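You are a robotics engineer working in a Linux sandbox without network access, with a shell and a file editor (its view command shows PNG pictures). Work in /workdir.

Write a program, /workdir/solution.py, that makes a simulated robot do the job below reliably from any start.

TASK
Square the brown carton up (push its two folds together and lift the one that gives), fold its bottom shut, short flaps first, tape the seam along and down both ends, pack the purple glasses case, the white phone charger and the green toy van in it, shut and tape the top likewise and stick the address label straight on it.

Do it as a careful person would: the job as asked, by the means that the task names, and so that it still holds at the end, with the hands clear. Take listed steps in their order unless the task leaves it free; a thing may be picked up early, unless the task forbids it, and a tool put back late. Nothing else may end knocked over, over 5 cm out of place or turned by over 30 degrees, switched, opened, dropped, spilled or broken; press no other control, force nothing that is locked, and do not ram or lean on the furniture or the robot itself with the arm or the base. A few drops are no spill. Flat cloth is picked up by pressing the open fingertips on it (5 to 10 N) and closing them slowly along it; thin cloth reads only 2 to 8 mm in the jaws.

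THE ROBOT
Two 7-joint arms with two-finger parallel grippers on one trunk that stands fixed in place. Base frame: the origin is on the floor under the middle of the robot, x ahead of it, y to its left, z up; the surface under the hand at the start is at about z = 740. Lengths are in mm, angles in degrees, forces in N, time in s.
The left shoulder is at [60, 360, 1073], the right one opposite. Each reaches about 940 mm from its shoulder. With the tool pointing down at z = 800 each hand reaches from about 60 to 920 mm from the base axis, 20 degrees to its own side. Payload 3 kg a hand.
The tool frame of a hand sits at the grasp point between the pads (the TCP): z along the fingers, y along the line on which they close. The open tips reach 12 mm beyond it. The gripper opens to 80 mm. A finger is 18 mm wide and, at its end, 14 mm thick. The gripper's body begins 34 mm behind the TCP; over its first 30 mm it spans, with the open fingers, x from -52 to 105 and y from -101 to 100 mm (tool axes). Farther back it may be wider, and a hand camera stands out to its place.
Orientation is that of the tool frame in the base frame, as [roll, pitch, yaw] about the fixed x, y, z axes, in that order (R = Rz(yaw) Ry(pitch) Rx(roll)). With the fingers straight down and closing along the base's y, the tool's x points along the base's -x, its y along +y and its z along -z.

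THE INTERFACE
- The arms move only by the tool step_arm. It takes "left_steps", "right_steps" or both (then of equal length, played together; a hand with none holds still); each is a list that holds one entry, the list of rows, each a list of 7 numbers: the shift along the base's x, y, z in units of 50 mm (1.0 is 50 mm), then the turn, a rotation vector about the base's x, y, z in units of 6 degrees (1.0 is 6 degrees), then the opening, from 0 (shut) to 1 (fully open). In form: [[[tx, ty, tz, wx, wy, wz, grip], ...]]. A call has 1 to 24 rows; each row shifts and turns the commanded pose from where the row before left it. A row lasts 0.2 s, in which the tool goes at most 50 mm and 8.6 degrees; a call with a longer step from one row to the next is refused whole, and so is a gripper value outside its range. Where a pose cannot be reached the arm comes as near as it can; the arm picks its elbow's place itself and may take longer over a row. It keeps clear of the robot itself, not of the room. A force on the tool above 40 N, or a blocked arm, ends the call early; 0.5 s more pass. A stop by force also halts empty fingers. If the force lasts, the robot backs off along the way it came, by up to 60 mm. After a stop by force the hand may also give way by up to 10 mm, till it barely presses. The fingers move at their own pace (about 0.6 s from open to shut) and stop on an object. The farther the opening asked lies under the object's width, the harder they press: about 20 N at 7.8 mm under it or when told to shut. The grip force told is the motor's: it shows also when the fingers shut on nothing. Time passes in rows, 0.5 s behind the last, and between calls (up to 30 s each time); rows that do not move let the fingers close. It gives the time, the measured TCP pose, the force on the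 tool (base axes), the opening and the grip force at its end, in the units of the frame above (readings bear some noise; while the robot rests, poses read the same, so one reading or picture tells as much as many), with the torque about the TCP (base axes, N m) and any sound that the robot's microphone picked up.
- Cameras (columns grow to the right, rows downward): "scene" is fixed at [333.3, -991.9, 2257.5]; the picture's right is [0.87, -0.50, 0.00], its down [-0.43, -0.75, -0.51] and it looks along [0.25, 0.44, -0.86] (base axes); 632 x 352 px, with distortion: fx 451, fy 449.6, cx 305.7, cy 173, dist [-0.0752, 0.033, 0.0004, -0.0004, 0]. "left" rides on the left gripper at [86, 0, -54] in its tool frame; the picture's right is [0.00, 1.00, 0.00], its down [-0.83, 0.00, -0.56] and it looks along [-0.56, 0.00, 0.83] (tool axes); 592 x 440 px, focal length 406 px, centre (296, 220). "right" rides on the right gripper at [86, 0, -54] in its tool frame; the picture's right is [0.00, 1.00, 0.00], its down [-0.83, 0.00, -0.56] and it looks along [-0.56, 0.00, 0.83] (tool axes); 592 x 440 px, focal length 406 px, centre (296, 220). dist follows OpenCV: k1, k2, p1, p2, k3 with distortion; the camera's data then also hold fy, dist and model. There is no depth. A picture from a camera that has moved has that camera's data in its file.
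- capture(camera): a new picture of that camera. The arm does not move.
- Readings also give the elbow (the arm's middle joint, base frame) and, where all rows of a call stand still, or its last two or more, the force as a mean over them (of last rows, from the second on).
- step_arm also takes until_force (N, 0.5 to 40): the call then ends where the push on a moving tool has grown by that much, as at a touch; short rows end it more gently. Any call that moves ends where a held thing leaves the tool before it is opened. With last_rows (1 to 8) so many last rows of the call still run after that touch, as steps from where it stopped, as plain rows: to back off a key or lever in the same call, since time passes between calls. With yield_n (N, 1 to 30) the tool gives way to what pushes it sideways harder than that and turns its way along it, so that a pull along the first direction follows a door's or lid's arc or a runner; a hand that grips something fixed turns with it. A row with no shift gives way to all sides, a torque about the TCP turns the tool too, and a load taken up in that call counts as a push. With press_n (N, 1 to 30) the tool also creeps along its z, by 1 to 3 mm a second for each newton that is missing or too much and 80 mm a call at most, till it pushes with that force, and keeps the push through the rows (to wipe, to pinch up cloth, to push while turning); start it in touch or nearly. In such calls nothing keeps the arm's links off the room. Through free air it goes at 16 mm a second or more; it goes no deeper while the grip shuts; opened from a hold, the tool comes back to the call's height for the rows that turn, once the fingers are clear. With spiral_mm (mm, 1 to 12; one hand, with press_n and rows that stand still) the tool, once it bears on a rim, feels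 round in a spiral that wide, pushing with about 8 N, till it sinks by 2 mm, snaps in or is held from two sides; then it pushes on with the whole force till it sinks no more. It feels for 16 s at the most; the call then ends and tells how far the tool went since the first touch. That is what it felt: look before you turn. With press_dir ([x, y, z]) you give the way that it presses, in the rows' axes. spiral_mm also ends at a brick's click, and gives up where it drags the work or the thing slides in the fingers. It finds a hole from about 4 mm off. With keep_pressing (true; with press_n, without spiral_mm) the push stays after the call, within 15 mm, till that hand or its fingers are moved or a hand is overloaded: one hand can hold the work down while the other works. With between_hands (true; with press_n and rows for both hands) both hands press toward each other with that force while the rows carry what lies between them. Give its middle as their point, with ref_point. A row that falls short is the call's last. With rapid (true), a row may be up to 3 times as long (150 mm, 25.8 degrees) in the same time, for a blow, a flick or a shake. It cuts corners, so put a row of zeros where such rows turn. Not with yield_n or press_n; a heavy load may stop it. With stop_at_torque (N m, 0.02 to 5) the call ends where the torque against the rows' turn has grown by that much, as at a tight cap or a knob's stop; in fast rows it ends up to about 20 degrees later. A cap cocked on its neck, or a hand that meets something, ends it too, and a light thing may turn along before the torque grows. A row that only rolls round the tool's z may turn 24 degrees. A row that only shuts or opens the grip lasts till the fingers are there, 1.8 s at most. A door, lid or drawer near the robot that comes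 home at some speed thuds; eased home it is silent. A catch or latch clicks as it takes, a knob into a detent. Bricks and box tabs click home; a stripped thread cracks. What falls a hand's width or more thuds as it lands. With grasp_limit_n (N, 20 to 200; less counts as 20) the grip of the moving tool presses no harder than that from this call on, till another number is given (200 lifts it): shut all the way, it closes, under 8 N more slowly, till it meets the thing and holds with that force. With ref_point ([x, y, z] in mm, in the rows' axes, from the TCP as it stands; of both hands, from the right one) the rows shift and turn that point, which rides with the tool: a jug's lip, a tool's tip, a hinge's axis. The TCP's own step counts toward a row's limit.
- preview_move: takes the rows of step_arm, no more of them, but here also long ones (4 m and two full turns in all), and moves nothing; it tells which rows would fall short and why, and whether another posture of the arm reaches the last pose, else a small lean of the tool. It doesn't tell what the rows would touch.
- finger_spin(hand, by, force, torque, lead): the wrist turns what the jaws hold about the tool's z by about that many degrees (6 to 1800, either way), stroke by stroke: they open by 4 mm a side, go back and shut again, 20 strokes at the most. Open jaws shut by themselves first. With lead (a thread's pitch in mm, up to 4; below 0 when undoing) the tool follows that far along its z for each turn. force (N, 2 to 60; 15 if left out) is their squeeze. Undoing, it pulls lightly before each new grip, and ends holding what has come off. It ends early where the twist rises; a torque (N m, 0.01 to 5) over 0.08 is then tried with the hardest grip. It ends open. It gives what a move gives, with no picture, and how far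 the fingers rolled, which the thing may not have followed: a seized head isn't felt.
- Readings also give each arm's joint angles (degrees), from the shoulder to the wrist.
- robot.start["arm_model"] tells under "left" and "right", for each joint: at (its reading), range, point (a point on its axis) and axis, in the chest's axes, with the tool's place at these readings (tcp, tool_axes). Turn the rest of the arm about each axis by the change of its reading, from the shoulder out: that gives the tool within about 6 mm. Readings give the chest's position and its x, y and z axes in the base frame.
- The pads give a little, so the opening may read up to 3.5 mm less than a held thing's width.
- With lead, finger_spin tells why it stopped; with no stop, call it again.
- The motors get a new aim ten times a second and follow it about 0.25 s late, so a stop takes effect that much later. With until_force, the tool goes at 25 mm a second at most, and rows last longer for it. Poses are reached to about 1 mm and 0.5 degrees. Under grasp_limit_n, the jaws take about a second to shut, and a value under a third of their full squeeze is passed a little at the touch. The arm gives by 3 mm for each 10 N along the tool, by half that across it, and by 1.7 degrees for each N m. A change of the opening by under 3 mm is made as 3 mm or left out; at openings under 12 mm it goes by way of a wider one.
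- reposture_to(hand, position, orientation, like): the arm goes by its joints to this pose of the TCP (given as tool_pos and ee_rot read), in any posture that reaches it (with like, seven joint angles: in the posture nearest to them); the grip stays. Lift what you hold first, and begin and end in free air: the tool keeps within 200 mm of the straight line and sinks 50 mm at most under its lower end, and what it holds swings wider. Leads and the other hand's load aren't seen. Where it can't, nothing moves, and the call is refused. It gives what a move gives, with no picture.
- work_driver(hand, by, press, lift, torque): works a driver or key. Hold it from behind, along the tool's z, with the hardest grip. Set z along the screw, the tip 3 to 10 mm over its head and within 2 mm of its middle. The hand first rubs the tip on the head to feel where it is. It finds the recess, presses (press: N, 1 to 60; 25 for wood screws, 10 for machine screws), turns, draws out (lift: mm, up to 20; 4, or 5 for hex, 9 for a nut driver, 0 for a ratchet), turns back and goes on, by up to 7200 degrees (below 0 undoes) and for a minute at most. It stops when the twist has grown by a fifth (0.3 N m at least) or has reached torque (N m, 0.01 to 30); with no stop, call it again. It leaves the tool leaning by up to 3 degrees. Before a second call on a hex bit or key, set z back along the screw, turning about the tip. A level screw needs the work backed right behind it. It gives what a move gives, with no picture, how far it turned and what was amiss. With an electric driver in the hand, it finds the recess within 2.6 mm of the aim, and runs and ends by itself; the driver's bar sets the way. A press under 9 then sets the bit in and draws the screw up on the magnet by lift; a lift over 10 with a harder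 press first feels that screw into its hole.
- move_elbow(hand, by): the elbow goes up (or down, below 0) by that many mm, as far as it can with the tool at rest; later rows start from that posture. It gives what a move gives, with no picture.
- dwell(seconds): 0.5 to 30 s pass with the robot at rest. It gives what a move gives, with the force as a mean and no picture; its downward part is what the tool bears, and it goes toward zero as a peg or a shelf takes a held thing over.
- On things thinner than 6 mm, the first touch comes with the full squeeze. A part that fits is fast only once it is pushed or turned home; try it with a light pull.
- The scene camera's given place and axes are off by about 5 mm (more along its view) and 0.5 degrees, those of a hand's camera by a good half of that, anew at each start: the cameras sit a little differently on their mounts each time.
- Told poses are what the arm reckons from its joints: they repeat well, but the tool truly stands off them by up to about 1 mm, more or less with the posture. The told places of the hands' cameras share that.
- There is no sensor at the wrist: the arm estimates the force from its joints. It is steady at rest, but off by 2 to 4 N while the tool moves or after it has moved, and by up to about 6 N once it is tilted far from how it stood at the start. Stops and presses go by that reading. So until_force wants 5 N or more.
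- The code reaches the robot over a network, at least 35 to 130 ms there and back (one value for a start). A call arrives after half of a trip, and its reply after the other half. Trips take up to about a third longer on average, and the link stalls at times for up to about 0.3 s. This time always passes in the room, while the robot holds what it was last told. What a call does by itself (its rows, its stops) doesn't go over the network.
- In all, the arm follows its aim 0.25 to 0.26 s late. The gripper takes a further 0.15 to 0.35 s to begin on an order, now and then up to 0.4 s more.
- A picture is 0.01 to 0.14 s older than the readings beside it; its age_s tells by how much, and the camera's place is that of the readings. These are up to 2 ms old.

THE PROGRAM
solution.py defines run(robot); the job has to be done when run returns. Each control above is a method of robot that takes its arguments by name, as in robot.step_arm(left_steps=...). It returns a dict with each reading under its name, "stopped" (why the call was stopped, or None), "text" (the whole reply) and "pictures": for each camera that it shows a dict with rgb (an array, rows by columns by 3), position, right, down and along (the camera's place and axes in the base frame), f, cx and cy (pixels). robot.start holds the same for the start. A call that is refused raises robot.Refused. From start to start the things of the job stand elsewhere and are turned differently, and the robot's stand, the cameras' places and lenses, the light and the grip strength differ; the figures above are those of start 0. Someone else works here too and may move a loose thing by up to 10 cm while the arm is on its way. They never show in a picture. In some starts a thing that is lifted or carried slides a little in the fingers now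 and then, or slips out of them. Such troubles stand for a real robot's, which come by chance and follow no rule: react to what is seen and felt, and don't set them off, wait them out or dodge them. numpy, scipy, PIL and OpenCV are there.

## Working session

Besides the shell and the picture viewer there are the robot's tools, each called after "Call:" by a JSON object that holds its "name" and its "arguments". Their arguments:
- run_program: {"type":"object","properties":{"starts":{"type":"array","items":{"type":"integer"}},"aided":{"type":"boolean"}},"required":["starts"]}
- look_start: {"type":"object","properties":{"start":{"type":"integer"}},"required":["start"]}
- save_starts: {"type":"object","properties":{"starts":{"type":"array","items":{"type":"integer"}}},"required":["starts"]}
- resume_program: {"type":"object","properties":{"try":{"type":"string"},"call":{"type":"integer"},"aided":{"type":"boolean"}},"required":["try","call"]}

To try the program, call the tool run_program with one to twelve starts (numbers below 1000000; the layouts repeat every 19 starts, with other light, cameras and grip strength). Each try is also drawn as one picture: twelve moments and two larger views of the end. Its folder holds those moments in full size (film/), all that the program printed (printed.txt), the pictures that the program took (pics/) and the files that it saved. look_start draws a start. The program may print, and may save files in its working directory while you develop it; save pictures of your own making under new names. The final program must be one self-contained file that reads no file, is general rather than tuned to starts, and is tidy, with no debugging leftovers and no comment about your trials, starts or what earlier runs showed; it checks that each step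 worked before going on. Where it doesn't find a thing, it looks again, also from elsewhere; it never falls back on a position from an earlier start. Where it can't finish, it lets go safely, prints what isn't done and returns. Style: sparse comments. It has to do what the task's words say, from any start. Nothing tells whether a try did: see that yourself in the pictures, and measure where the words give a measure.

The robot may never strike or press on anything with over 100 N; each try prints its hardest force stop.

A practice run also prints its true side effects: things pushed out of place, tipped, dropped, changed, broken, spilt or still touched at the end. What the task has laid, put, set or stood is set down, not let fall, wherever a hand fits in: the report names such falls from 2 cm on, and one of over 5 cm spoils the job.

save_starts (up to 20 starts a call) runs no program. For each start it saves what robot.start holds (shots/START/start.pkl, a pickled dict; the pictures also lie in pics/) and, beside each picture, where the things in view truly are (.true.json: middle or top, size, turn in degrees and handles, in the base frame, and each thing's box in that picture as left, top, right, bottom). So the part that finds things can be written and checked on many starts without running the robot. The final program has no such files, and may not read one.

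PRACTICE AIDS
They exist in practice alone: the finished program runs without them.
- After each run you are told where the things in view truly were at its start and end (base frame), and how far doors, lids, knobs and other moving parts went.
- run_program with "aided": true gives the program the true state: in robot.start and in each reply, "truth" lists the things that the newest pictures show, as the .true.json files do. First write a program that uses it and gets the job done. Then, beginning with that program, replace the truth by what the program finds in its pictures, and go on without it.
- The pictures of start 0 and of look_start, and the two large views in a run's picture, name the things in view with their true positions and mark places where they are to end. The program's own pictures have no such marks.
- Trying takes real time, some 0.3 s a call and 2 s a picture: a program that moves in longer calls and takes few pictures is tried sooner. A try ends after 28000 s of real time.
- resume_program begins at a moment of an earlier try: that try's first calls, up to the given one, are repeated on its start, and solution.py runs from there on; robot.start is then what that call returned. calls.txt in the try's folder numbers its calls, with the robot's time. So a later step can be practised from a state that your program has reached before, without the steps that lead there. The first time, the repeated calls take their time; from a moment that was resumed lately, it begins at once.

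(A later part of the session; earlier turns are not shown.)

```bash
cd /workdir; sed -n 1,420p src/p4_job.py
```

```text
# ---------------------------------------------------------------- the job

# The tape gun: where it is held and where its roller is, from the hub of its roll; x toward its nose.
GUN_GRIP, GUN_ROLLER, GUN_HANDLE = vec(-74, -27, 29), vec(107.5, -61, 29), 22
WHITE_THINGS = (LABEL, VAN, CHARGER)
OVER_FLAPS = LOW_RIM + FLAP + 60
LOOKOUTS = ({'left': (536, 110, 1176), 'right': (536, -430, 1176)}, {'left': (600, -40, 1100), 'right': (600, -600, 1100)},
            {'left': (600, 270, 1100), 'right': (600, -250, 1100)})


def on_flap(hinge, out, angle, camera, r=66, gap=None, lean=0):
    """Fingers astride a flap that stands up from its hinge, bent outward by the angle."""
    d = Z * cos(angle) + out * sin(angle)
    return hinge + r * d, frame(-d * cos(lean) - camera * sin(lean), camera), gap


def on_short_flaps(middle, shear, turn=0, bends=(0, 0), lift=0, r=66, gap=None):
    """Both hands astride the short bottom flaps of the standing carton."""
    G = rot(Z, turn - max(0, shear - 90) / 2)
    out, along = G @ level(shear), G @ level(shear + 90)
    return [on_flap(at(middle, HIGH_RIM + lift) + s * (LONG / 2 * G @ Y + BOARD / 2 * out - 28 * along),
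                    s * out, bend, s * along, r, gap) for s, bend in zip((1, -1), bends)]


class Job:
    def __init__(self, robot):
        self.robot, self.arms = robot, Arms(robot)
        self.calibration, self.pose = {}, {}
        self.table = self.near_edge = self.site = self.seam = self.gun_home = None
        self.busy, self.lifted, self.loads, self.carriers = set(), set(), {}, ()

    # ------------------------------------------------------------ looking

    def view(self, h):
        picture = self.robot.capture(camera=h)['pictures'][h]
        if h not in self.calibration:
            self.calibration[h] = calibrate(picture)
        return View(picture, self.calibration[h])

    def look_from(self, poses, over=None):
        self.arms.go(**{h: self.arms.path(h, p, R, 80, over) + [(None, None, 80, 2)] for h, (p, R, *_) in poses.items()})
        return [self.view(h) for h in poses]

    def apart_from_its_like(self, shape, views):
        parts = [part for other in WHITE_THINGS if shape in WHITE_THINGS and other is not shape and other.name in self.pose
                 for part in other.parts(self.pose[other.name])]
        return [v.without(parts) for v in views] if parts else views

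    def find(self, shape, views):
        score, pose = shape.search(self.apart_from_its_like(shape, views), self.table, self.pose.get(shape.name))
        if score > .68:
            self.pose[shape.name] = pose
        return score > .68

    def look_round(self, places):
        return self.look_from({h: (p, DOWN) for h, p in places.items() if h not in self.busy}, 1100)

    def hunt(self, shape):
        if not any(self.find(shape, self.look_round(places)) for places in LOOKOUTS):
            raise Trouble(f'the {shape.name} is not to be seen')

    def close_in(self, shape, hover, over=None):
        """Looks at a thing from the poses that hover gives for its pose, till it is where it was expected."""
        for _ in range(5):
            before = self.pose[shape.name]
            if not self.find(shape, self.look_from(hover(before), over)):
                self.hunt(shape)
                continue
            change = self.pose[shape.name][:3] - before[:3]
            if np.hypot(*change[:2]) < 20 and abs(wrap(change[2], 180)) < 15:
                return self.pose[shape.name]
        raise Trouble(f'the {shape.name} could not be located')

    def watch(self, shape, top, hands=HANDS, apart=150):
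        """Looks at the carton from above its sides; gives its middle on the table and its axes."""
        def hover(pose):
            return {h: (at(pose, top + 240) + vec(-30, SIDE[h] * apart, 0), down(SIDE[h] * Y, 5)) for h in hands}

        pose = self.close_in(shape, hover, top + 60)
        return at(pose, 0), rot(Z, pose[2])

    def others(self, *skip, **carton):
        things = {name: pose for name, pose in self.pose.items() if name in BULK and name not in skip}
        return {**things, **{kind + ' carton': pose for kind, pose in carton.items()}}

    def survey(self):
        views = self.look_round(LOOKOUTS[0])
        self.table = cv2.convexHull(np.float32(np.vstack([v.table() for v in views])))
        for shape in (LYING, GUN, LABEL, CASE, VAN, CHARGER):
            if not self.find(shape, views):
                self.hunt(shape)
        self.near_edge = next(x for x in range(400, 800) if inside(self.table, (x, -150)) > 0)
        label = self.pose['label']
        beside = min(label[1] - k * sin(label[2]) for k in (57, 200))
        self.site = vec(max(648, self.near_edge + 88), np.clip(beside - 160, -205, -130), 0)
        # At a distant site the tape gun reaches the far end only if the seam is turned toward its arm.
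        self.seam = max(-18, .3 * (648 - self.site[0]))

    # ------------------------------------------------------------ carrying things

    def lower(self, h, p, margin=10):
        self.arms.move(h, (p + margin * Z,), step=25)
        return self.arms.move(h, (p - 8 * Z,), step=5, until_force=6)

    def holds(self, h, width):
        return abs(self.arms.gap(h) - width + 1) < 5

    def take(self, h, p, R, width, gap, lift):
        """Feels its way down to a grasp and lifts the thing; False, with the hand drawn back, where it isn't there."""
        a = self.arms
        if not a.move(h, (p,), until_force=12):
            a.shut(h)
        if self.holds(h, width):
            self.loads[h] = p, R, width, gap, lift
            self.busy.add(h)
            a.move(h, (p - lift * R[:, 2],), step=18)
            if self.holds(h, width):
                return True
        self.release(h, gap, max(0, (a.p(h) - p) @ R[:, 2] + lift) + 20)
        return False

    def put(self, h, p=None, R=None, over=None):
        """Sets the hand's load down at this grasp pose, or where it came from."""
        *source, _, gap, lift = self.loads[h]
        p, R = source if p is None else (p, R)
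        self.arms.travel(h, p - lift * R[:, 2], R, over=over)
        self.lower(h, p)
        self.release(h, gap, lift)

    def release(self, h, gap, by):
        self.loads.pop(h, None)
        self.busy.discard(h)
        self.arms.back_off(h, by, gap)

    def pick(self, item, others, packing, over):
        """Takes an item in the left hand and gives its pose, the lean and the offset; None where there is no room."""
        a = self.arms

        def plan(pose):
            return item.best_grasp(pose, others, packing, azimuth('left', a.R('left')))

        for _ in range(4):
            pose = self.close_in(item.shape, lambda q: {'left': item.hover(*plan(q)[1:3])}, over)
            room, pose, lean, offset = plan(pose)
            if room < (3 if packing else -2):
                return None
            p, R = item.grasp(pose, lean, offset)
            a.travel('left', p - 60 * R[:, 2], R, item.gap)
            if self.take('left', p, R, item.width, item.gap, 55):
                return pose, lean, offset
        raise Trouble(f'the {item.name} could not be picked up')

    def park(self, item, others, least_y, over):
        grasp = self.pick(item, others, False, over)
        if grasp:
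            spot = item.best_spot(*grasp, {**others, 'open carton': at(self.site, self.seam)}, self.table, least_y)
            self.put('left', *item.grasp(spot, *grasp[1:]), over)
            self.pose[item.name] = spot

    def clear_table(self):
        """Puts the things to pack out of the way of the work on the carton."""
        carton = self.pose['carton']
        fixed = self.others(*(item.name for item in ITEMS))
        taken = place_to_open(carton, fixed, self.near_edge)
        opened = place_to_open(vec(*taken[:2], -90, taken[3]), fixed, self.near_edge)
        least_y = max(folds(taken)[0][1] + 145, folds(opened)[0][1] + 145, self.site[1] + 215)
        for _ in range(3):
            left = [item for item in ITEMS if placed(item.top, self.pose[item.name])[:, 1].min() < least_y - 5]
            if not left:
                return
            for item in sorted(left, key=lambda item: -self.pose[item.name][1]):
                self.park(item, self.others(item.name, flat=carton), least_y, TABLE + 130)
        raise Trouble('the table could not be cleared')

    # ------------------------------------------------------------ squaring the carton up

    def look_at_folds(self):
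        return self.close_in(LYING, lambda q: {h: (at(p, TABLE + 190), R) for h, (p, R, _) in zip(HANDS, on_folds(q, squeeze=-10))},
                             TABLE + 150)

    def drag(self, goal):
        """Slides the flat carton under the right hand's fingertips."""
        a = self.arms

        def hover(q):
            return {'right': (at(q, TABLE + 330) - 110 * X, DOWN)}

        a.travel('left', vec(560, 200, 1050), down(Y), 80, TABLE + 190)
        pose = self.close_in(LYING, hover, TABLE + 150)
        a.travel('right', at(pose, TABLE + 45), down(level(pose[2] - 90)))
        a.move('right', (at(pose, TABLE + 20),), step=6)
        a.move('right', (at(pose + (goal - pose) * 1.03, TABLE + 20),), step=8)
        a.move('right', (at(a.p('right'), TABLE + 150),), step=25)
        self.pose['carton'] = goal

    def open_carton(self):
        """Pushes the folds together and lifts the right one, so that the carton stays a little open."""
        a = self.arms
        for _ in range(8):
            goal = place_to_open(self.pose['carton'], self.others(), self.near_edge)
            if np.hypot(*(goal - self.pose['carton'])[:2]) > 5:
                self.drag(goal)
            pose = self.look_at_folds()
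            if room_at_folds(pose, self.others()) < 2:
                continue
            pose[3] = pose[3] if pose[3] > 5 else 2
            a.both([[(p + 40 * Z, R, gap) for p, R, gap in on_folds(pose, squeeze=-10)]])
            if a.both([on_folds(pose, squeeze=-10)], until_force=13):
                continue
            if askew(pose):
                a.both([on_folds(pose, squeeze=4)], step=4)
                way = [on_folds(vec(*pose[:2], turn, pose[3]), squeeze=4) for turn in np.linspace(pose[2], -90, 6)[1:]]
                pose[2] = -90
                a.both(way + [on_folds(pose, squeeze=-10)], step=8, turn=3)
                continue
            a.both([on_folds(pose, squeeze=15 if pose[3] < 6 else 6)], step=4)
            a.both([on_folds(pose, *s) for s in ((6, 15), (10, 13), (15, 9), (20, 7)) if s[0] > pose[3]], step=3)
            rise = (30, 5, 12), (40, 4, 15), (50, 3, 19), (60, 3, 21), (67, 3, 21)
            fall = (55, 2, 21), (40, 1, 20), (28, 0, 18), (21, -3, 14), (17, -8, 10), (17, -20, 8)
            a.both([on_folds(pose, *s) for s in rise + fall], step=9)
            self.pose['carton'] = pose + np.r_[at(level(pose[2]) * SHORT / 2 * (cos(18) - cos(pose[3])), 0), 18 - pose[3]]
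            if self.look_at_folds()[3] > 13:
                return
        raise Trouble('the carton did not open')

    def stand_up(self):
        """Takes the upper bottom flap, stands the carton on its top flaps and brings it to the site."""
        a = self.arms
        pose = self.pose['carton']
        left, _, u = folds(pose)
        w = np.cross(Z, u)
        hinge = left + (SHORT * cos(pose[3]) + 110) * u + (SHORT * sin(pose[3]) + 2) * Z - 50 * w

        def pitched(angle):
            return frame(w * cos(angle) - Z * sin(angle), u)

        R = pitched(45)
        p = hinge - 54 * w + (4 + max(0, 18 - pose[3]) * 2) * Z
        a.go(left=a.path('left', self.site + vec(-60, 400, 1150), down(Y, 5), 80, 1000),
             right=a.path('right', p - 50 * w + 80 * Z, R, 50, p[2] + 130) + [(p - 45 * w,)])
        a.move('right', (p,), step=10)
        a.move('right', (hinge - 72 * R[:, 2], R, 0, 5), (None, None, 0, 4), step=10)
        if not self.holds('right', 6.5):
            raise Trouble('the fingers missed the bottom flap')
        end, way, self.carriers = hinge + 15 * w - 30 * u, [], ('right',)
        self.lifted.add('carton')
        for r in (20, 45, 60, 75, 90):
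            R = pitched(max(r, 45))
            height = TABLE + 2 + 185 * sin(r) + 66 * cos(r) + (8 if r < 90 else 25)
            way.append((at(hinge + (end - hinge) * r / 90, height) - 70 * R[:, 2], R))
        a.move('right', *way, step=20, turn=5)
        middle = self.upright_site()
        grip = middle + SHORT / 2 * level(28 - 90) + vec(BOARD / 2, 10, HIGH_RIM + BOARD + 66)
        a.move('right', (grip + 28 * Z, down(-Y)), step=20, turn=4)
        a.move('right', (grip + 14 * Z,), step=20)
        a.move('right', (grip - 16 * Z,), step=5, until_force=6)
        self.carriers = ()
        if not self.holds('right', 6.5):
            raise Trouble('the carton slipped out of the fingers')
        a.back_off('right', 150, 30)
        a.reposture('right', middle + vec(-30, -260, 1240), down(-Y, 5))
        self.pose['carton'] = np.r_[middle[:2], -90, 27]

    def erect(self):
        if 'carton' in self.lifted:
            views = self.look_round(LOOKOUTS[0])
            (standing_fit, upright), (lying_fit, flat) = (shape.search(views, self.table) for shape in (STANDING, LYING))
            if max(standing_fit, lying_fit) < .6:
                raise Trouble('the carton is not to be seen')
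            self.pose['carton'] = upright if standing_fit > lying_fit else flat
            if standing_fit > lying_fit:
                return
        self.open_carton()
        self.stand_up()

    def upright_site(self):
        return vec(max(640, self.near_edge + 108), self.site[1], 0)

    def square(self):
        """Shears the standing carton past square by its short flaps, so that it stays square."""
        a = self.arms
        for _ in range(3):
            self.watch(STANDING, HIGH_RIM + FLAP, apart=210)
            pose = self.pose['carton']
            turn, shear = pose[2] + 90, pose[3]
            a.go(**{h: a.path(h, *w) for h, w in zip(HANDS, on_short_flaps(pose, shear, turn, r=135, gap=44))})
            a.both([on_short_flaps(pose, shear, turn)], step=25)
            a.shut(*HANDS)
            if all(self.holds(h, 5) for h in HANDS):
                break
            a.both([[(None, None, 44, 4)] * 2, on_short_flaps(pose, shear, turn, r=135)], step=25)
        else:
            raise Trouble('the fingers missed the short flaps')
        middle, start = self.upright_site(), at(pose, 0)
        way = [on_short_flaps(start + (middle - start) * k, shear + (90 - shear) * k, turn * (1 - k), (6, 6), 4)
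               for k in np.linspace(0, 1, 5)]
        way += [on_short_flaps(middle, s, 0, (6, 6), 4) for s in (105, 120, 135, 120, 105, 90.5)]
        way += [on_short_flaps(middle, 90.5, 0, bends) for bends in ((6, 6), (25, 20), (48, 35), (70, 45), (50, 22), (30, 0))]
        a.both(way, step=12, turn=5)
        if not all(self.holds(h, 5) for h in HANDS):
            raise Trouble('a short flap slipped out of the fingers')

    # ------------------------------------------------------------ folding

    def tuck(self, h, hinge, out, R, deepest):
        """Bends a short flap that stands between the fingers inward, past flat, so that it stays down."""
        def pushing(angle, r, lean=0):
            G = rot(np.cross(out, Z), lean)
            contact = hinge + r * (Z * cos(angle) - out * sin(angle)) + BOARD / 2 * (out * cos(angle) + Z * sin(angle))
            return contact + G @ (12 * Z - out * (20 if angle <= 90 else 14)), G @ R, 40 if angle <= 90 else 0

        past = [pushing(*s) for s in ((100, 41), (115, 41), (128, 42), (145, 42), (160, 42, 8), (171, 44, 15)) if s[0] <= deepest]
        self.arms.move(h, (*pushing(8, 54), 4), *(pushing(angle, 54) for angle in (20, 40, 60, 75, 90)), step=8)
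        self.arms.move(h, (*pushing(93, 41), 5), *past, step=6, turn=4)
        self.arms.move(h, *past[::-1], (hinge - 54 * out + 52 * Z,), (hinge - 20 * out + 130 * Z,), step=15)

    def fold_bottom_short_flaps(self):
        """Tucks each short flap while the other hand steadies the carton, then turns the seam to run along x."""
        a = self.arms
        self.square()
        middle = at(self.upright_site(), HIGH_RIM)
        hinge = middle + vec(-28, -HALF_LONG, 0)
        a.move('right', (hinge + vec(0, 8, 66), down(X), 16, 3))
        self.tuck('right', hinge, -Y, down(X), 171)
        near = middle + vec(-HALF_SHORT, 0, BOARD)
        a.move('right', *(on_flap(near - 95 * Y, -X, 0, -Y, r, 40, 25) for r in (130, 68)), (None, None, 0, 6), step=30)
        if not self.holds('right', 5):
            raise Trouble('the fingers missed the near flap')
        hinge = middle + vec(28, HALF_LONG, 0)
        a.move('left', *(on_short_flaps(middle, 90, 0, (bend, 0))[0] for bend in (15, 0)), step=12)
        a.move('left', (hinge + vec(0, -8, 66), DOWN, 16, 3))
        self.tuck('left', hinge, Y, DOWN, 171)
        a.move('left', (self.site + vec(-20, 260, 1060), down(Y), 40))
        a.move('right', (None, None, 36, 4), on_flap(near, -X, 0, -Y), (None, None, 0, 6), step=25)
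        way = []
        for k in np.linspace(0, 1, 7):
            G, c = rot(Z, k * (90 + self.seam)), middle + k * (at(self.site, HIGH_RIM) - middle)
            way.append(on_flap(c + G @ vec(-HALF_SHORT, 0, BOARD + (2 if k < 1 else 0)), -G @ X, 0, -G @ Y))
        a.move('right', *way, step=15, turn=5)
        if not self.holds('right', 5):
            raise Trouble('the near flap slipped out of the fingers')
        self.busy.add('right')
        self.pose['carton'] = np.r_[self.site[:2], self.seam, 0, 0]

    def fold_long_flaps(self, shape, rim, shift=0):
        """Folds the left flap while the right hand steadies the carton, and bears down on it while the right is folded."""
        a, held = self.arms, 'right' in self.busy
        if not held:
            self.watch(shape, rim + FLAP)
        pose = self.pose['carton']
        middle, G, starts = at(pose, rim), rot(Z, pose[2]), dict(zip(HANDS, pose[3:]))

        def pushing(h, angle, r):
            out = SIDE[h] * G @ Y
            R = down(out, -30)
            contact = (middle + BOARD * Z + HALF_SHORT * out + (shift if h == 'left' else 0) * G @ X
                       + r * (Z * cos(angle) - out * sin(angle)) + BOARD / 2 * (out * cos(angle) + Z * sin(angle)))
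            return contact - R @ vec(-9 if angle < 60 else 9, 0, 12), R, 50

        arc = (-25, 76), (0, 72), (20, 66), (40, 60), (59, 56), (75, 40), (90, 40)
        for h in HANDS if held else sorted(HANDS, key=starts.get, reverse=True):
            if h in self.busy:
                self.release(h, max(30, a.gap(h)), 70)
            lead = []
            if starts[h] < -20:
                p, R, gap = pushing(h, starts[h], FLAP)
                lead = [(p + 18 * R[:, 2] + k * SIDE[h] * G @ Y, R, gap) for k in (16, 0)]
            p, R, gap = lead[0] if lead else pushing(h, *arc[0])
            a.travel(h, at(p, middle[2] + 130) + 15 * SIDE[h] * G @ Y, R, gap)
            a.move(h, (p,), step=25)
            a.move(h, *lead[1:], *(pushing(h, *s) for s in arc), step=9)
            a.bear_down(h)
        a.both([[pushing(h, *s) for h in HANDS] for s in ((75, 40), (59, 56), (40, 66), (30, 110))], step=15)
        self.pose['carton'] = np.r_[pose[:3], 47, 47]
        self.watch(shape, rim + BOARD)
        if min(self.pose['carton'][3:]) < 30:
            raise Trouble('the long flaps stand open')

    def fold_bottom_long_flaps(self):
        self.fold_long_flaps(BOTTOM_UP, HIGH_RIM)

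    def fold_top_short_flaps(self):
        """The left hand holds the carton by its long flap while the right bends the short flaps in and holds them down."""
        a = self.arms

        def holding(middle, G, angle, r=66, gap=None):
            return on_flap(at(middle, LOW_RIM + BOARD) + HALF_SHORT * G @ Y, G @ Y, angle, -G @ X, r, gap)

        for _ in range(3):
            middle, G = self.watch(OPEN_BOX, LOW_RIM + FLAP)
            left, right, *short = self.pose['carton'][3:]
            a.travel('left', *holding(middle, G, -left, 125, 44), over=1040)
            if not a.move('left', holding(middle, G, -left), until_force=12):
                a.shut('left')
            if self.holds('left', 5):
                break
            a.back_off('left', 70, 44)
        else:
            raise Trouble('the fingers missed the long top flap')
        middle, G = at(self.site, LOW_RIM), rot(Z, self.seam)
        along, across, R = G @ X, G @ Y, down(-G @ Y)
        a.move('left', holding(middle, G, 60), step=8, turn=3)
        for out, angle in zip((along, -along), short):
            hinge = middle + HALF_LONG * out + 25 * across
            top = hinge - 70 * sin(angle) * out
            a.move('right', (top + 130 * Z, R, 50), (top + 66 * Z,), step=30)
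            self.tuck('right', hinge, out, R, 128)
        p = middle - 62 * across + (BOARD / 2 + 13) * Z
        a.move('right', (p + 110 * Z, down(-across, 12), 80), (p + 50 * Z,), step=30)
        a.move('right', (p,), step=8)
        a.move('left', holding(middle, G, 48), step=8, turn=4)
        a.back_off('left', 50, 30)
        self.busy.add('right')
        self.pose['carton'] = np.r_[self.site[:2], self.seam, -48, right]

    def fold_top_long_flaps(self):
        self.fold_long_flaps(SHUT_BOX, LOW_RIM, -70)
```

```bash
cd /workdir; sed -n 420,816p src/p4_job.py
```

```text
    # ------------------------------------------------------------ taping

    def gun_grasp(self, pose):
        p, back = placed(GUN_GRIP, pose), level(pose[2] + 180)
        R = down(back, 0 if reach_left('right', p, down(back)) > 4 else -10)
        return next((q for q in p + np.arange(0, 50, 3)[:, None] * back if reach_left('right', q, R) > 3), p), R

    def find_gun(self):
        def hover(pose):
            p, R = self.gun_grasp(pose)
            return {'right': (p + R @ vec(10, 0, -170), R)}

        return self.close_in(GUN, hover, 1000)

    def take_gun(self):
        """Gives the hand's place, from the roller, and its orientation, both in the gun's axes."""
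        for _ in range(4):
            pose = self.find_gun()
            p, R = self.gun_grasp(pose)
            self.arms.move('right', (p - 60 * R[:, 2], R, 50))
            if self.take('right', p, R, GUN_HANDLE + 1, 50, 130):
                self.gun_home = pose if self.gun_home is None else self.gun_home
                G, H = rot(Z, -pose[2]), rot(Z, self.gun_home[2])
                place, axes = G @ (p - placed(GUN_ROLLER, pose)), G @ R
                self.loads['right'] = placed(GUN_ROLLER + place, self.gun_home), H @ axes, *self.loads['right'][2:]
                return place, axes
        raise Trouble('the tape gun could not be picked up')

    def return_gun(self):
        self.put('right')
        off = self.find_gun() - self.gun_home
        if np.hypot(*off[:2]) > 30 or abs(wrap(off[2])) > 15:
            self.take_gun()
            self.put('right')
        self.gun_home = None

    def tape(self, shape, rim):
        """Lays one strip up the far end, along the seam and down the near end, and cuts it off."""
        a = self.arms
        top, far, near = rim + 1.5 * BOARD, LONG / 2 + BOARD, -LONG / 2 - BOARD
        middle, G = self.watch(shape, top)
        middle, along, across = at(middle, top), G @ X, G @ Y

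        def gun(x, z, pitch, y=0):
            axes = G @ np.column_stack([(cos(pitch), 0, -sin(pitch)), (sin(pitch), 0, cos(pitch)), -Y])
            return middle + G @ vec(x, y, z) + axes @ hold[0], axes @ hold[1]

        span = middle - (80 - max(0, self.near_edge + 95 - middle[0])) * along
        a.go(left=a.path('left', span + 100 * Z, down(-along), 80), right=[(a.p('right') - 130 * Y,)])
        a.move('left', (span + 7 * Z,), step=10)
        a.bear_down('left')
        self.busy.add('left')
        for regrips_left in (2, 1, 0):
            hold = self.take_gun()
            plate, handle = self.view('right').held_gun()
            way = (at(middle, max(1000, top + 72)) + vec(80, -340, 0), gun(0, 0, 60)[1]), gun(far + 40, -20, 92, -140)
            a.move('right', *way, gun(far + 22, -50, 95), turn=7)
            plate_now, handle_now = self.view('right').held_gun()
            if not regrips_left or (abs(plate_now - plate) < 16 and abs(handle_now - handle) < .15 * handle):
                break
            a.move('right', gun(far + 40, 20, 95), gun(far + 40, 20, 92, -140), way[0], turn=7)
            self.put('right')
        for press in (1, -3, -7):
            a.heard = ''
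            a.move('right', gun(far + 15, -51, 97), step=8)
            a.move('right', gun(far + press, -43, 97), gun(far + press, -23, 97), step=4)
            if a.heard.endswith('rip'):
                break
            a.move('right', gun(far + 20, -23, 97), step=8)
        else:
            raise Trouble('the tape did not take')
        a.move('right', gun(far + 2 + press, -4, 97), gun(far + 5, 7, 95), gun(far + 3, 14, 92), step=5)
        a.move('right', gun(far - 8, 15, 88), gun(far - 20, 12, 85), step=4, turn=3)
        a.move('right', gun(far - 55, 11, 82), step=6)
        R = down(across, -45)
        p = middle + 62 * across - R @ vec(9, 0, 12)
        a.move('left', (a.p('left') + 30 * Z,), (a.p('left') + 130 * across + 70 * Z,),
               (p + 30 * across + 60 * Z, R, 80), (p + 6 * Z,), step=25)
        a.move('left', (p - 4 * Z,), step=4)
        a.bear_down('left', 18)
        a.move('right', gun(far - 100, 10, 45), gun(0, 8, 32), step=8, turn=4)
        a.move('right', gun(near + 5, 8, 32), step=10)
        a.move('right', gun(near - 3, 9, 29), gun(near - 10, 8, 25), gun(near - 15, 4, 21), gun(near - 16, -3, 17),
               gun(near - 14, -7, 17), step=4, turn=3)
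        a.move('right', gun(near - 7, -9, 17), gun(near - 7, -31, 17), step=6)
        a.heard = ''
        for pitch, z in ((35, -35), (48, -38), (53, -38), (58, -38), (62, -38)):
            a.move('right', gun(near + 5 - max(12, 27 * cos(112 - pitch)), z, pitch), step=6, turn=3)
            if a.heard.endswith('snap'):
                break
        else:
            raise Trouble('the tape was not cut')
        a.move('right', gun(near - 35, -42, pitch), step=6)
        a.move('right', gun(near - 40, 45, 60), gun(near + 20, 70, 40, -260))
        self.return_gun()
        self.release('left', 80, 70)
        self.pose['carton'] = np.r_[self.pose['carton'][:3], 88, 88]
        self.check_tails(middle, G)
        self.watch(shape, top)
        if min(self.pose['carton'][3:]) < 72:
            raise Trouble('the tape does not hold the flaps shut')

    def check_tails(self, middle, G):
        """Looks at both end walls for the tape, which is redder than the card beside it."""
        ends = {'left': -G @ X, 'right': G @ X}
        views = self.look_from({h: (middle + 150 * out + 60 * SIDE[h] * Y + 90 * Z, down(out)) for h, out in ends.items()},
                               middle[2] + 90)
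        for view, out in zip(views, ends.values()):
            wall = middle + (LONG / 2 + BOARD) * out
            tape, card = (view.redness(wall + block((0,), ys, (-14, -20, -26, -32)) @ G.T) for ys in ((-8, 0, 8), (-62, -50, 50, 62)))
            if tape - card < .08:
                raise Trouble('the tape does not run down both ends')

    def tape_bottom(self):
        self.tape(BOTTOM_UP, HIGH_RIM)

    def tape_top(self):
        self.tape(SHUT_BOX, LOW_RIM)

    # ------------------------------------------------------------ packing

    def turn_over(self):
        """Takes the carton between both hands by its long walls and rolls it onto its taped bottom."""
        a = self.arms
        middle, G = self.watch(BOTTOM_UP, HIGH_RIM + BOARD)
        shy_of_label = np.clip(self.site[0] + 175 - self.pose['label'][0], 0, 25)
        start, end = at(middle, TABLE + 112), at(self.site, TABLE + 76) - shy_of_label * X

        def hug(centre, G, roll, squeeze=7):
            lean = np.interp(roll, (0, 70, 110, 180), (12, 0, 0, -13))
            camera, corner, poses = G @ rot(Y, roll) @ -Z, -9 if lean > 0 else 9, []
            for s in (1, -1):
                out = s * G @ Y
                R = frame(camera * sin(lean) - out * cos(lean), camera)
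                contact = centre + (HALF_SHORT + BOARD / 2 - squeeze) * out + corner * camera
                poses.append((contact - R @ vec(corner, 0, 12), R, 80))
            return poses

        a.both([[(p + 230 * Z, down(SIDE[h] * Y, -25)) for h, (p, _, _) in zip(HANDS, hug(start, G, 0, -70))],
                hug(start + 70 * Z, G, 0, -45), hug(start + 40 * Z, G, 0, -12), hug(start, G, 0, -12)])
        free = a.force('left') - a.force('right')
        a.both([hug(start, G, 0)], step=5)
        high, self.carriers = at(middle, TABLE + 205), HANDS
        a.both([hug(high, G, 0)], step=15)
        if (a.force('left') - a.force('right') - free)[1] < 12:
            raise Trouble('the carton is not held between the hands')
        way = []
        for roll in range(10, 181, 10):
            k = roll / 180
            way.append(hug(high + at(end - start, 0) * k, rot(Z, self.pose['carton'][2] * (1 - k) + self.seam * k), roll))
        a.both(way, step=20, turn=6)
        G = rot(Z, self.seam)
        a.both([hug(end + 12 * Z, G, 180)], step=20)
        a.both([hug(end - 2 * Z, G, 180), hug(end - Z, G, 180, -10)], step=4)
        self.carriers = ()
        a.both([hug(end + 30 * Z, G, 180, -70), hug(end + 200 * Z, G, 180, -110)])
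        a.both([[(at(end, 1120) + vec(-30, s * 260, 0), down(-s * Y)) for s in (1, -1)]])
        self.pose['carton'] = np.r_[end[:2], self.seam, 0, 0, 0, 0]

    def spread_top(self):
        """Bends both long top flaps outward to make room for the hand."""
        a = self.arms
        for _ in range(3):
            middle, G = self.watch(OPEN_BOX, LOW_RIM + FLAP)
            angles = self.pose['carton'][3:5]
            if max(angles) < -35:
                return

            def pushing(angle, r, lift=0):
                poses = []
                for s, k in zip((1, -1), np.broadcast_to(angle, 2)):
                    out = s * G @ Y
                    R = down(out, -12)
                    contact = (at(middle, LOW_RIM + BOARD + lift) + HALF_SHORT * out + r * (Z * cos(k) + out * sin(k))
                               + BOARD / 2 * (Z * sin(k) - out * cos(k)))
                    poses.append((contact - R @ vec(9, 0, 12), R, 0))
                return poses

            first = np.minimum(-angles - 12, 20)
            a.both([pushing(first, 66, 80), pushing(first, 66)], step=25)
            a.both([pushing(k, 62) for k in (25, 45, 65, 82, 97, 75, 50, 35)] + [pushing(35, 62, 70)], step=12)
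            self.pose['carton'][3:5] = -48
        raise Trouble('the top flaps do not stay open')

    def within(self, x, z, tilt=None):
        """The left hand in the open carton. It is nearly as long, so it has to tilt to reach off the middle."""
        pose = self.pose['carton']
        tilt = np.interp(x, (-23, -18, 0, 14, 18), (14, 6, 0, 0, -5)) if tilt is None else tilt
        return placed(vec(x, -7, z), pose), rot(level(pose[2] + 90), tilt) @ down(level(pose[2] - 90), Item.LEAN)

    def along_carton(self, pose):
        return at(pose[:2] - self.pose['carton'][:2], 0) @ level(self.pose['carton'][2])

    def set_in(self, item, end):
        """Sets an item down in the carton's middle, or a little toward that end."""
        a = self.arms
        for _ in range(3):
            others = self.others(item.name, open=self.pose['carton'])
            if self.pick(item, others, True, OVER_FLAPS):
                break
            self.park(item, others, self.site[1] + 200, OVER_FLAPS)
        else:
            raise Trouble(f'there is no room to take the {item.name}')
        self.lifted.add(item.name)
        a.move('left', (at(a.p('left'), OVER_FLAPS),))
        self.watch(OPEN_BOX, LOW_RIM + FLAP, ('right',), 280)
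        a.travel('left', *self.within(0, OVER_FLAPS - TABLE))
        x = (-23, 0, 16)[end + 1]
        p, R = self.within(x, 0)
        tilt = angle_between(R, a.R('left'))
        height = BOARD + item.grip * cos(tilt) + item.width / 2 * sin(tilt)
        a.move('left', self.within(0, height + 40), step=20)
        a.move('left', self.within(x, height + 18), step=8, turn=4)
        self.lower('left', p + height * Z)
        self.release('left', item.gap - (0 if end else 10), 22)

    def push_aside(self, item, end):
        """Lowers the shut fingers beside an item in the carton and opens them, which pushes it toward that end."""
        a, z = self.arms, item.grip + 11
        x, last = (14, self.within(-12, z - 1)) if end < 0 else (-20, self.within(4, z - 1, 5))
        a.move('left', self.within(0, 75), (*self.within(x, 75), 0, 5), step=20, turn=4)
        a.move('left', self.within(x, z), step=10, until_force=10)
        a.move('left', (None, None, 80, 6), last, (*self.within(0, z + 12), 60), step=6)

    def look_in(self, item):
        """Whether the item is seen in the carton."""
        a, carton = self.arms, self.pose['carton']
        if a.p('left')[2] < LOW_RIM:
            a.move('left', (*self.within(0, 95), 80), step=30)
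        views = self.look_from({'left': self.within(0, OVER_FLAPS + 30 - TABLE)}, OVER_FLAPS)
        views = self.apart_from_its_like(item.shape, views)
        guesses = [np.r_[placed(vec(x, y, 0), carton)[:2], carton[2] + turn]
                   for x in range(-90, 91, 20) for y in (-35, 0, 35) for turn in range(0, 360, 45)]
        guesses.sort(key=lambda q: -item.shape.score(views, q))
        score, pose = max((item.shape.fit(views, q) for q in guesses[:4]), key=lambda fit: fit[0])
        if score > .45:
            self.pose[item.name] = pose
        return score > .45

    def pack(self, item, end):
        """Packs an item at that end of the carton, or in its middle."""
        if item.name in self.lifted and self.look_in(item):
            end = abs(end) * np.sign(self.along_carton(self.pose[item.name]))
        else:
            self.set_in(item, end)
        for _ in range(2):
            if end:
                self.push_aside(item, end)
            if not self.look_in(item):
                raise Trouble(f'the {item.name} is not seen in the carton')
            if self.along_carton(self.pose[item.name]) * end >= 62 * abs(end):
                return
        raise Trouble(f'the {item.name} is in the way in the carton')

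    def pack_charger(self):
        self.pack(ITEMS[0], -1)

    def pack_van(self):
        self.pack(ITEMS[1], 1 if self.along_carton(self.pose['charger']) < 0 else -1)

    def pack_case(self):
        self.pack(ITEMS[2], 0)

    # ------------------------------------------------------------ labelling

    def label_pinch(self, pose, z):
        """The pose that holds the label's near third bent up, the rest lying at this pose and height."""
        d = level(pose[2])
        R = frame(d * cos(50) - Z * sin(50), np.cross(Z, d))
        return at(pose, z) - 19 * d - 35 * R[:, 2], R

    def peel_label(self):
        a = self.arms

        def hover(pose):
            d = level(pose[2])
            return {'left': (at(pose, TABLE + 215) - 110 * d, down(-d))}

        pose = self.close_in(LABEL, hover, TABLE + 215)
        d = level(pose[2])
        p, R = self.label_pinch(pose, TABLE + 75.5)
        astride = at(pose, TABLE + 74) - 41 * d - 12 * R[:, 2]
        a.move('left', (astride - 25 * d + 110 * Z, R, 28), (astride - 25 * d + 45 * Z,))
        if a.move('left', (astride - 25 * d,), (astride,), until_force=12):
            raise Trouble('something is in the way to the label')
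        a.move('left', (p, R, 0, 6), (None, None, 0, 4))
        a.move('left', (p - 10 * d + 40 * Z,), step=6)
        a.move('left', (p - 50 * d + 150 * Z,), step=12)
        if LABEL.score([self.view('left')], pose) > .5:
            raise Trouble('the label did not come off its feeder')
        self.busy.add('left')

    def stick_label(self):
        a = self.arms
        top = LOW_RIM + 1.5 * BOARD
        middle, G = self.watch(SHUT_BOX, top, ('right',), 200)
        along, across = G @ X, G @ Y
        centre = at(middle, top) - 13 * along - 43 * across
        p, R = self.label_pinch(np.r_[centre[:2], self.pose['carton'][2]], top + 1)
        press = down(along, -18)

        def pressing(x, y, z):
            return centre + G @ vec(x, y, z) - press @ vec(9, 0, 12), press

        if 'left' in self.busy:
            a.go(left=[(p + 12 * along + 110 * Z, R)], right=a.path('right', *pressing(90, -160, 170), 80))
            a.move('left', (p + 14 * along + 62 * Z,), step=15)
            a.move('left', (p + 10 * along + 25 * Z,), (p,), step=5)
            a.move('right', pressing(90, -68, 110), pressing(70, -68, 50), pressing(46, -68, 8), step=30)
            a.move('right', pressing(46, -68, -5), step=4)
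            self.busy.discard('left')
            a.move('left', (None, None, 14, 4), (p - 8 * along - 8 * Z,), (p - 60 * along - 8 * Z,), step=4)
            a.move('left', (p - 90 * along + 60 * Z,), (p + vec(-90, 260, 120),))
            a.move('right', pressing(46, -68, 25), step=15)
        else:
            a.go(left=[(at(middle, 1100) + 300 * Y,)], right=a.path('right', *pressing(42, 0, 100), 30))
        for x in (42, 4, -22, -44):
            a.move('right', (*pressing(x, 0, 25), 30), pressing(x, 0, 6), step=20)
            a.move('right', pressing(x, 0, -5), (None, None, None, 2), pressing(x, 0, 6), pressing(x, 0, 25), step=5)
        self.pose['label'] = np.r_[centre[:2], self.pose['carton'][2]]
        self.watch(STUCK_LABEL, top)
        if abs(wrap(self.pose['label'][2] - self.pose['carton'][2], 180)) > 6:
            raise Trouble('the label is askew')

    # ------------------------------------------------------------ the whole

    def steps(self):
        return (('find the things', self.survey), ('make room', self.clear_table), ('open the carton', self.erect),
                ('square it and fold its short bottom flaps', self.fold_bottom_short_flaps),
                ('fold its long bottom flaps', self.fold_bottom_long_flaps), ('tape the bottom', self.tape_bottom),
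                ('turn the carton over', self.turn_over), ('spread its top flaps', self.spread_top),
                ('pack the charger', self.pack_charger), ('pack the van', self.pack_van), ('pack the case', self.pack_case),
                ('fold the short top flaps', self.fold_top_short_flaps), ('fold the long top flaps', self.fold_top_long_flaps),
                ('tape the top', self.tape_top), ('peel the label off', self.peel_label),
                ('stick the label on', self.stick_label))

    def loaded(self, h):
        return h in self.loads and self.holds(h, self.loads[h][2])

    def put_back(self, h):
        a = self.arms
        with suppress(Trouble):
            clear = at(a.p(h), max(a.p(h)[2], 1000) + 60)
            a.move(h, (clear,), (clear + SIDE[h] * max(0, 260 - SIDE[h] * (clear - self.site)[1]) * Y,), step=25)
            return self.put(h, over=TABLE + 230)
        with suppress(Trouble):
            if self.loaded(h):
                p, R, *_ = self.loads[h]
                a.reposture(h, p - 280 * R[:, 2], R)
                self.put(h)

    def let_go(self):
        """Sets down what the hands hold, but for the label, and lifts them clear. Nothing is let fall."""
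        a = self.arms
        with suppress(Trouble):
            if self.carriers:
                a.go(**{h: [(a.p(h) - 150 * Z,)] for h in self.carriers}, until_force=7)
        self.carriers = ()
        for h in HANDS[::-1]:
            if self.loaded(h):
                self.put_back(h)
            if self.loaded(h):
                continue
            with suppress(Trouble):
                if h in self.busy and h not in self.loads and a.gap(h) < 1.5:
                    a.back_off(h, 60)
                else:
                    self.release(h, min(80, a.gap(h) + 25), 60)
            with suppress(Trouble):
                a.move(h, (at(a.p(h), max(a.p(h)[2], 1100)),), step=30)
            with suppress(Trouble):
                if h not in self.busy and a.p(h)[2] > 1050:
                    a.reposture(h, vec(LOOKOUTS[0][h]) + SIDE[h] * 60 * Y, DOWN)

    def attempt(self, step):
        """Gives a step four tries; where all fail, tells what went wrong."""
        for _ in range(4):
            try:
                return step()
            except Trouble as why:
                trouble = why
                self.let_go()
            if self.loads:
                break
        return trouble


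def run(robot):
    job = Job(robot)
    steps = job.steps()
    for i, (_, step) in enumerate(steps):
        trouble = job.attempt(step)
        if trouble:
            print(f'Stopped: {trouble}. Not done:', ', '.join(name for name, _ in steps[i:]))
            return
    print('The carton is packed, taped and labelled.')
```

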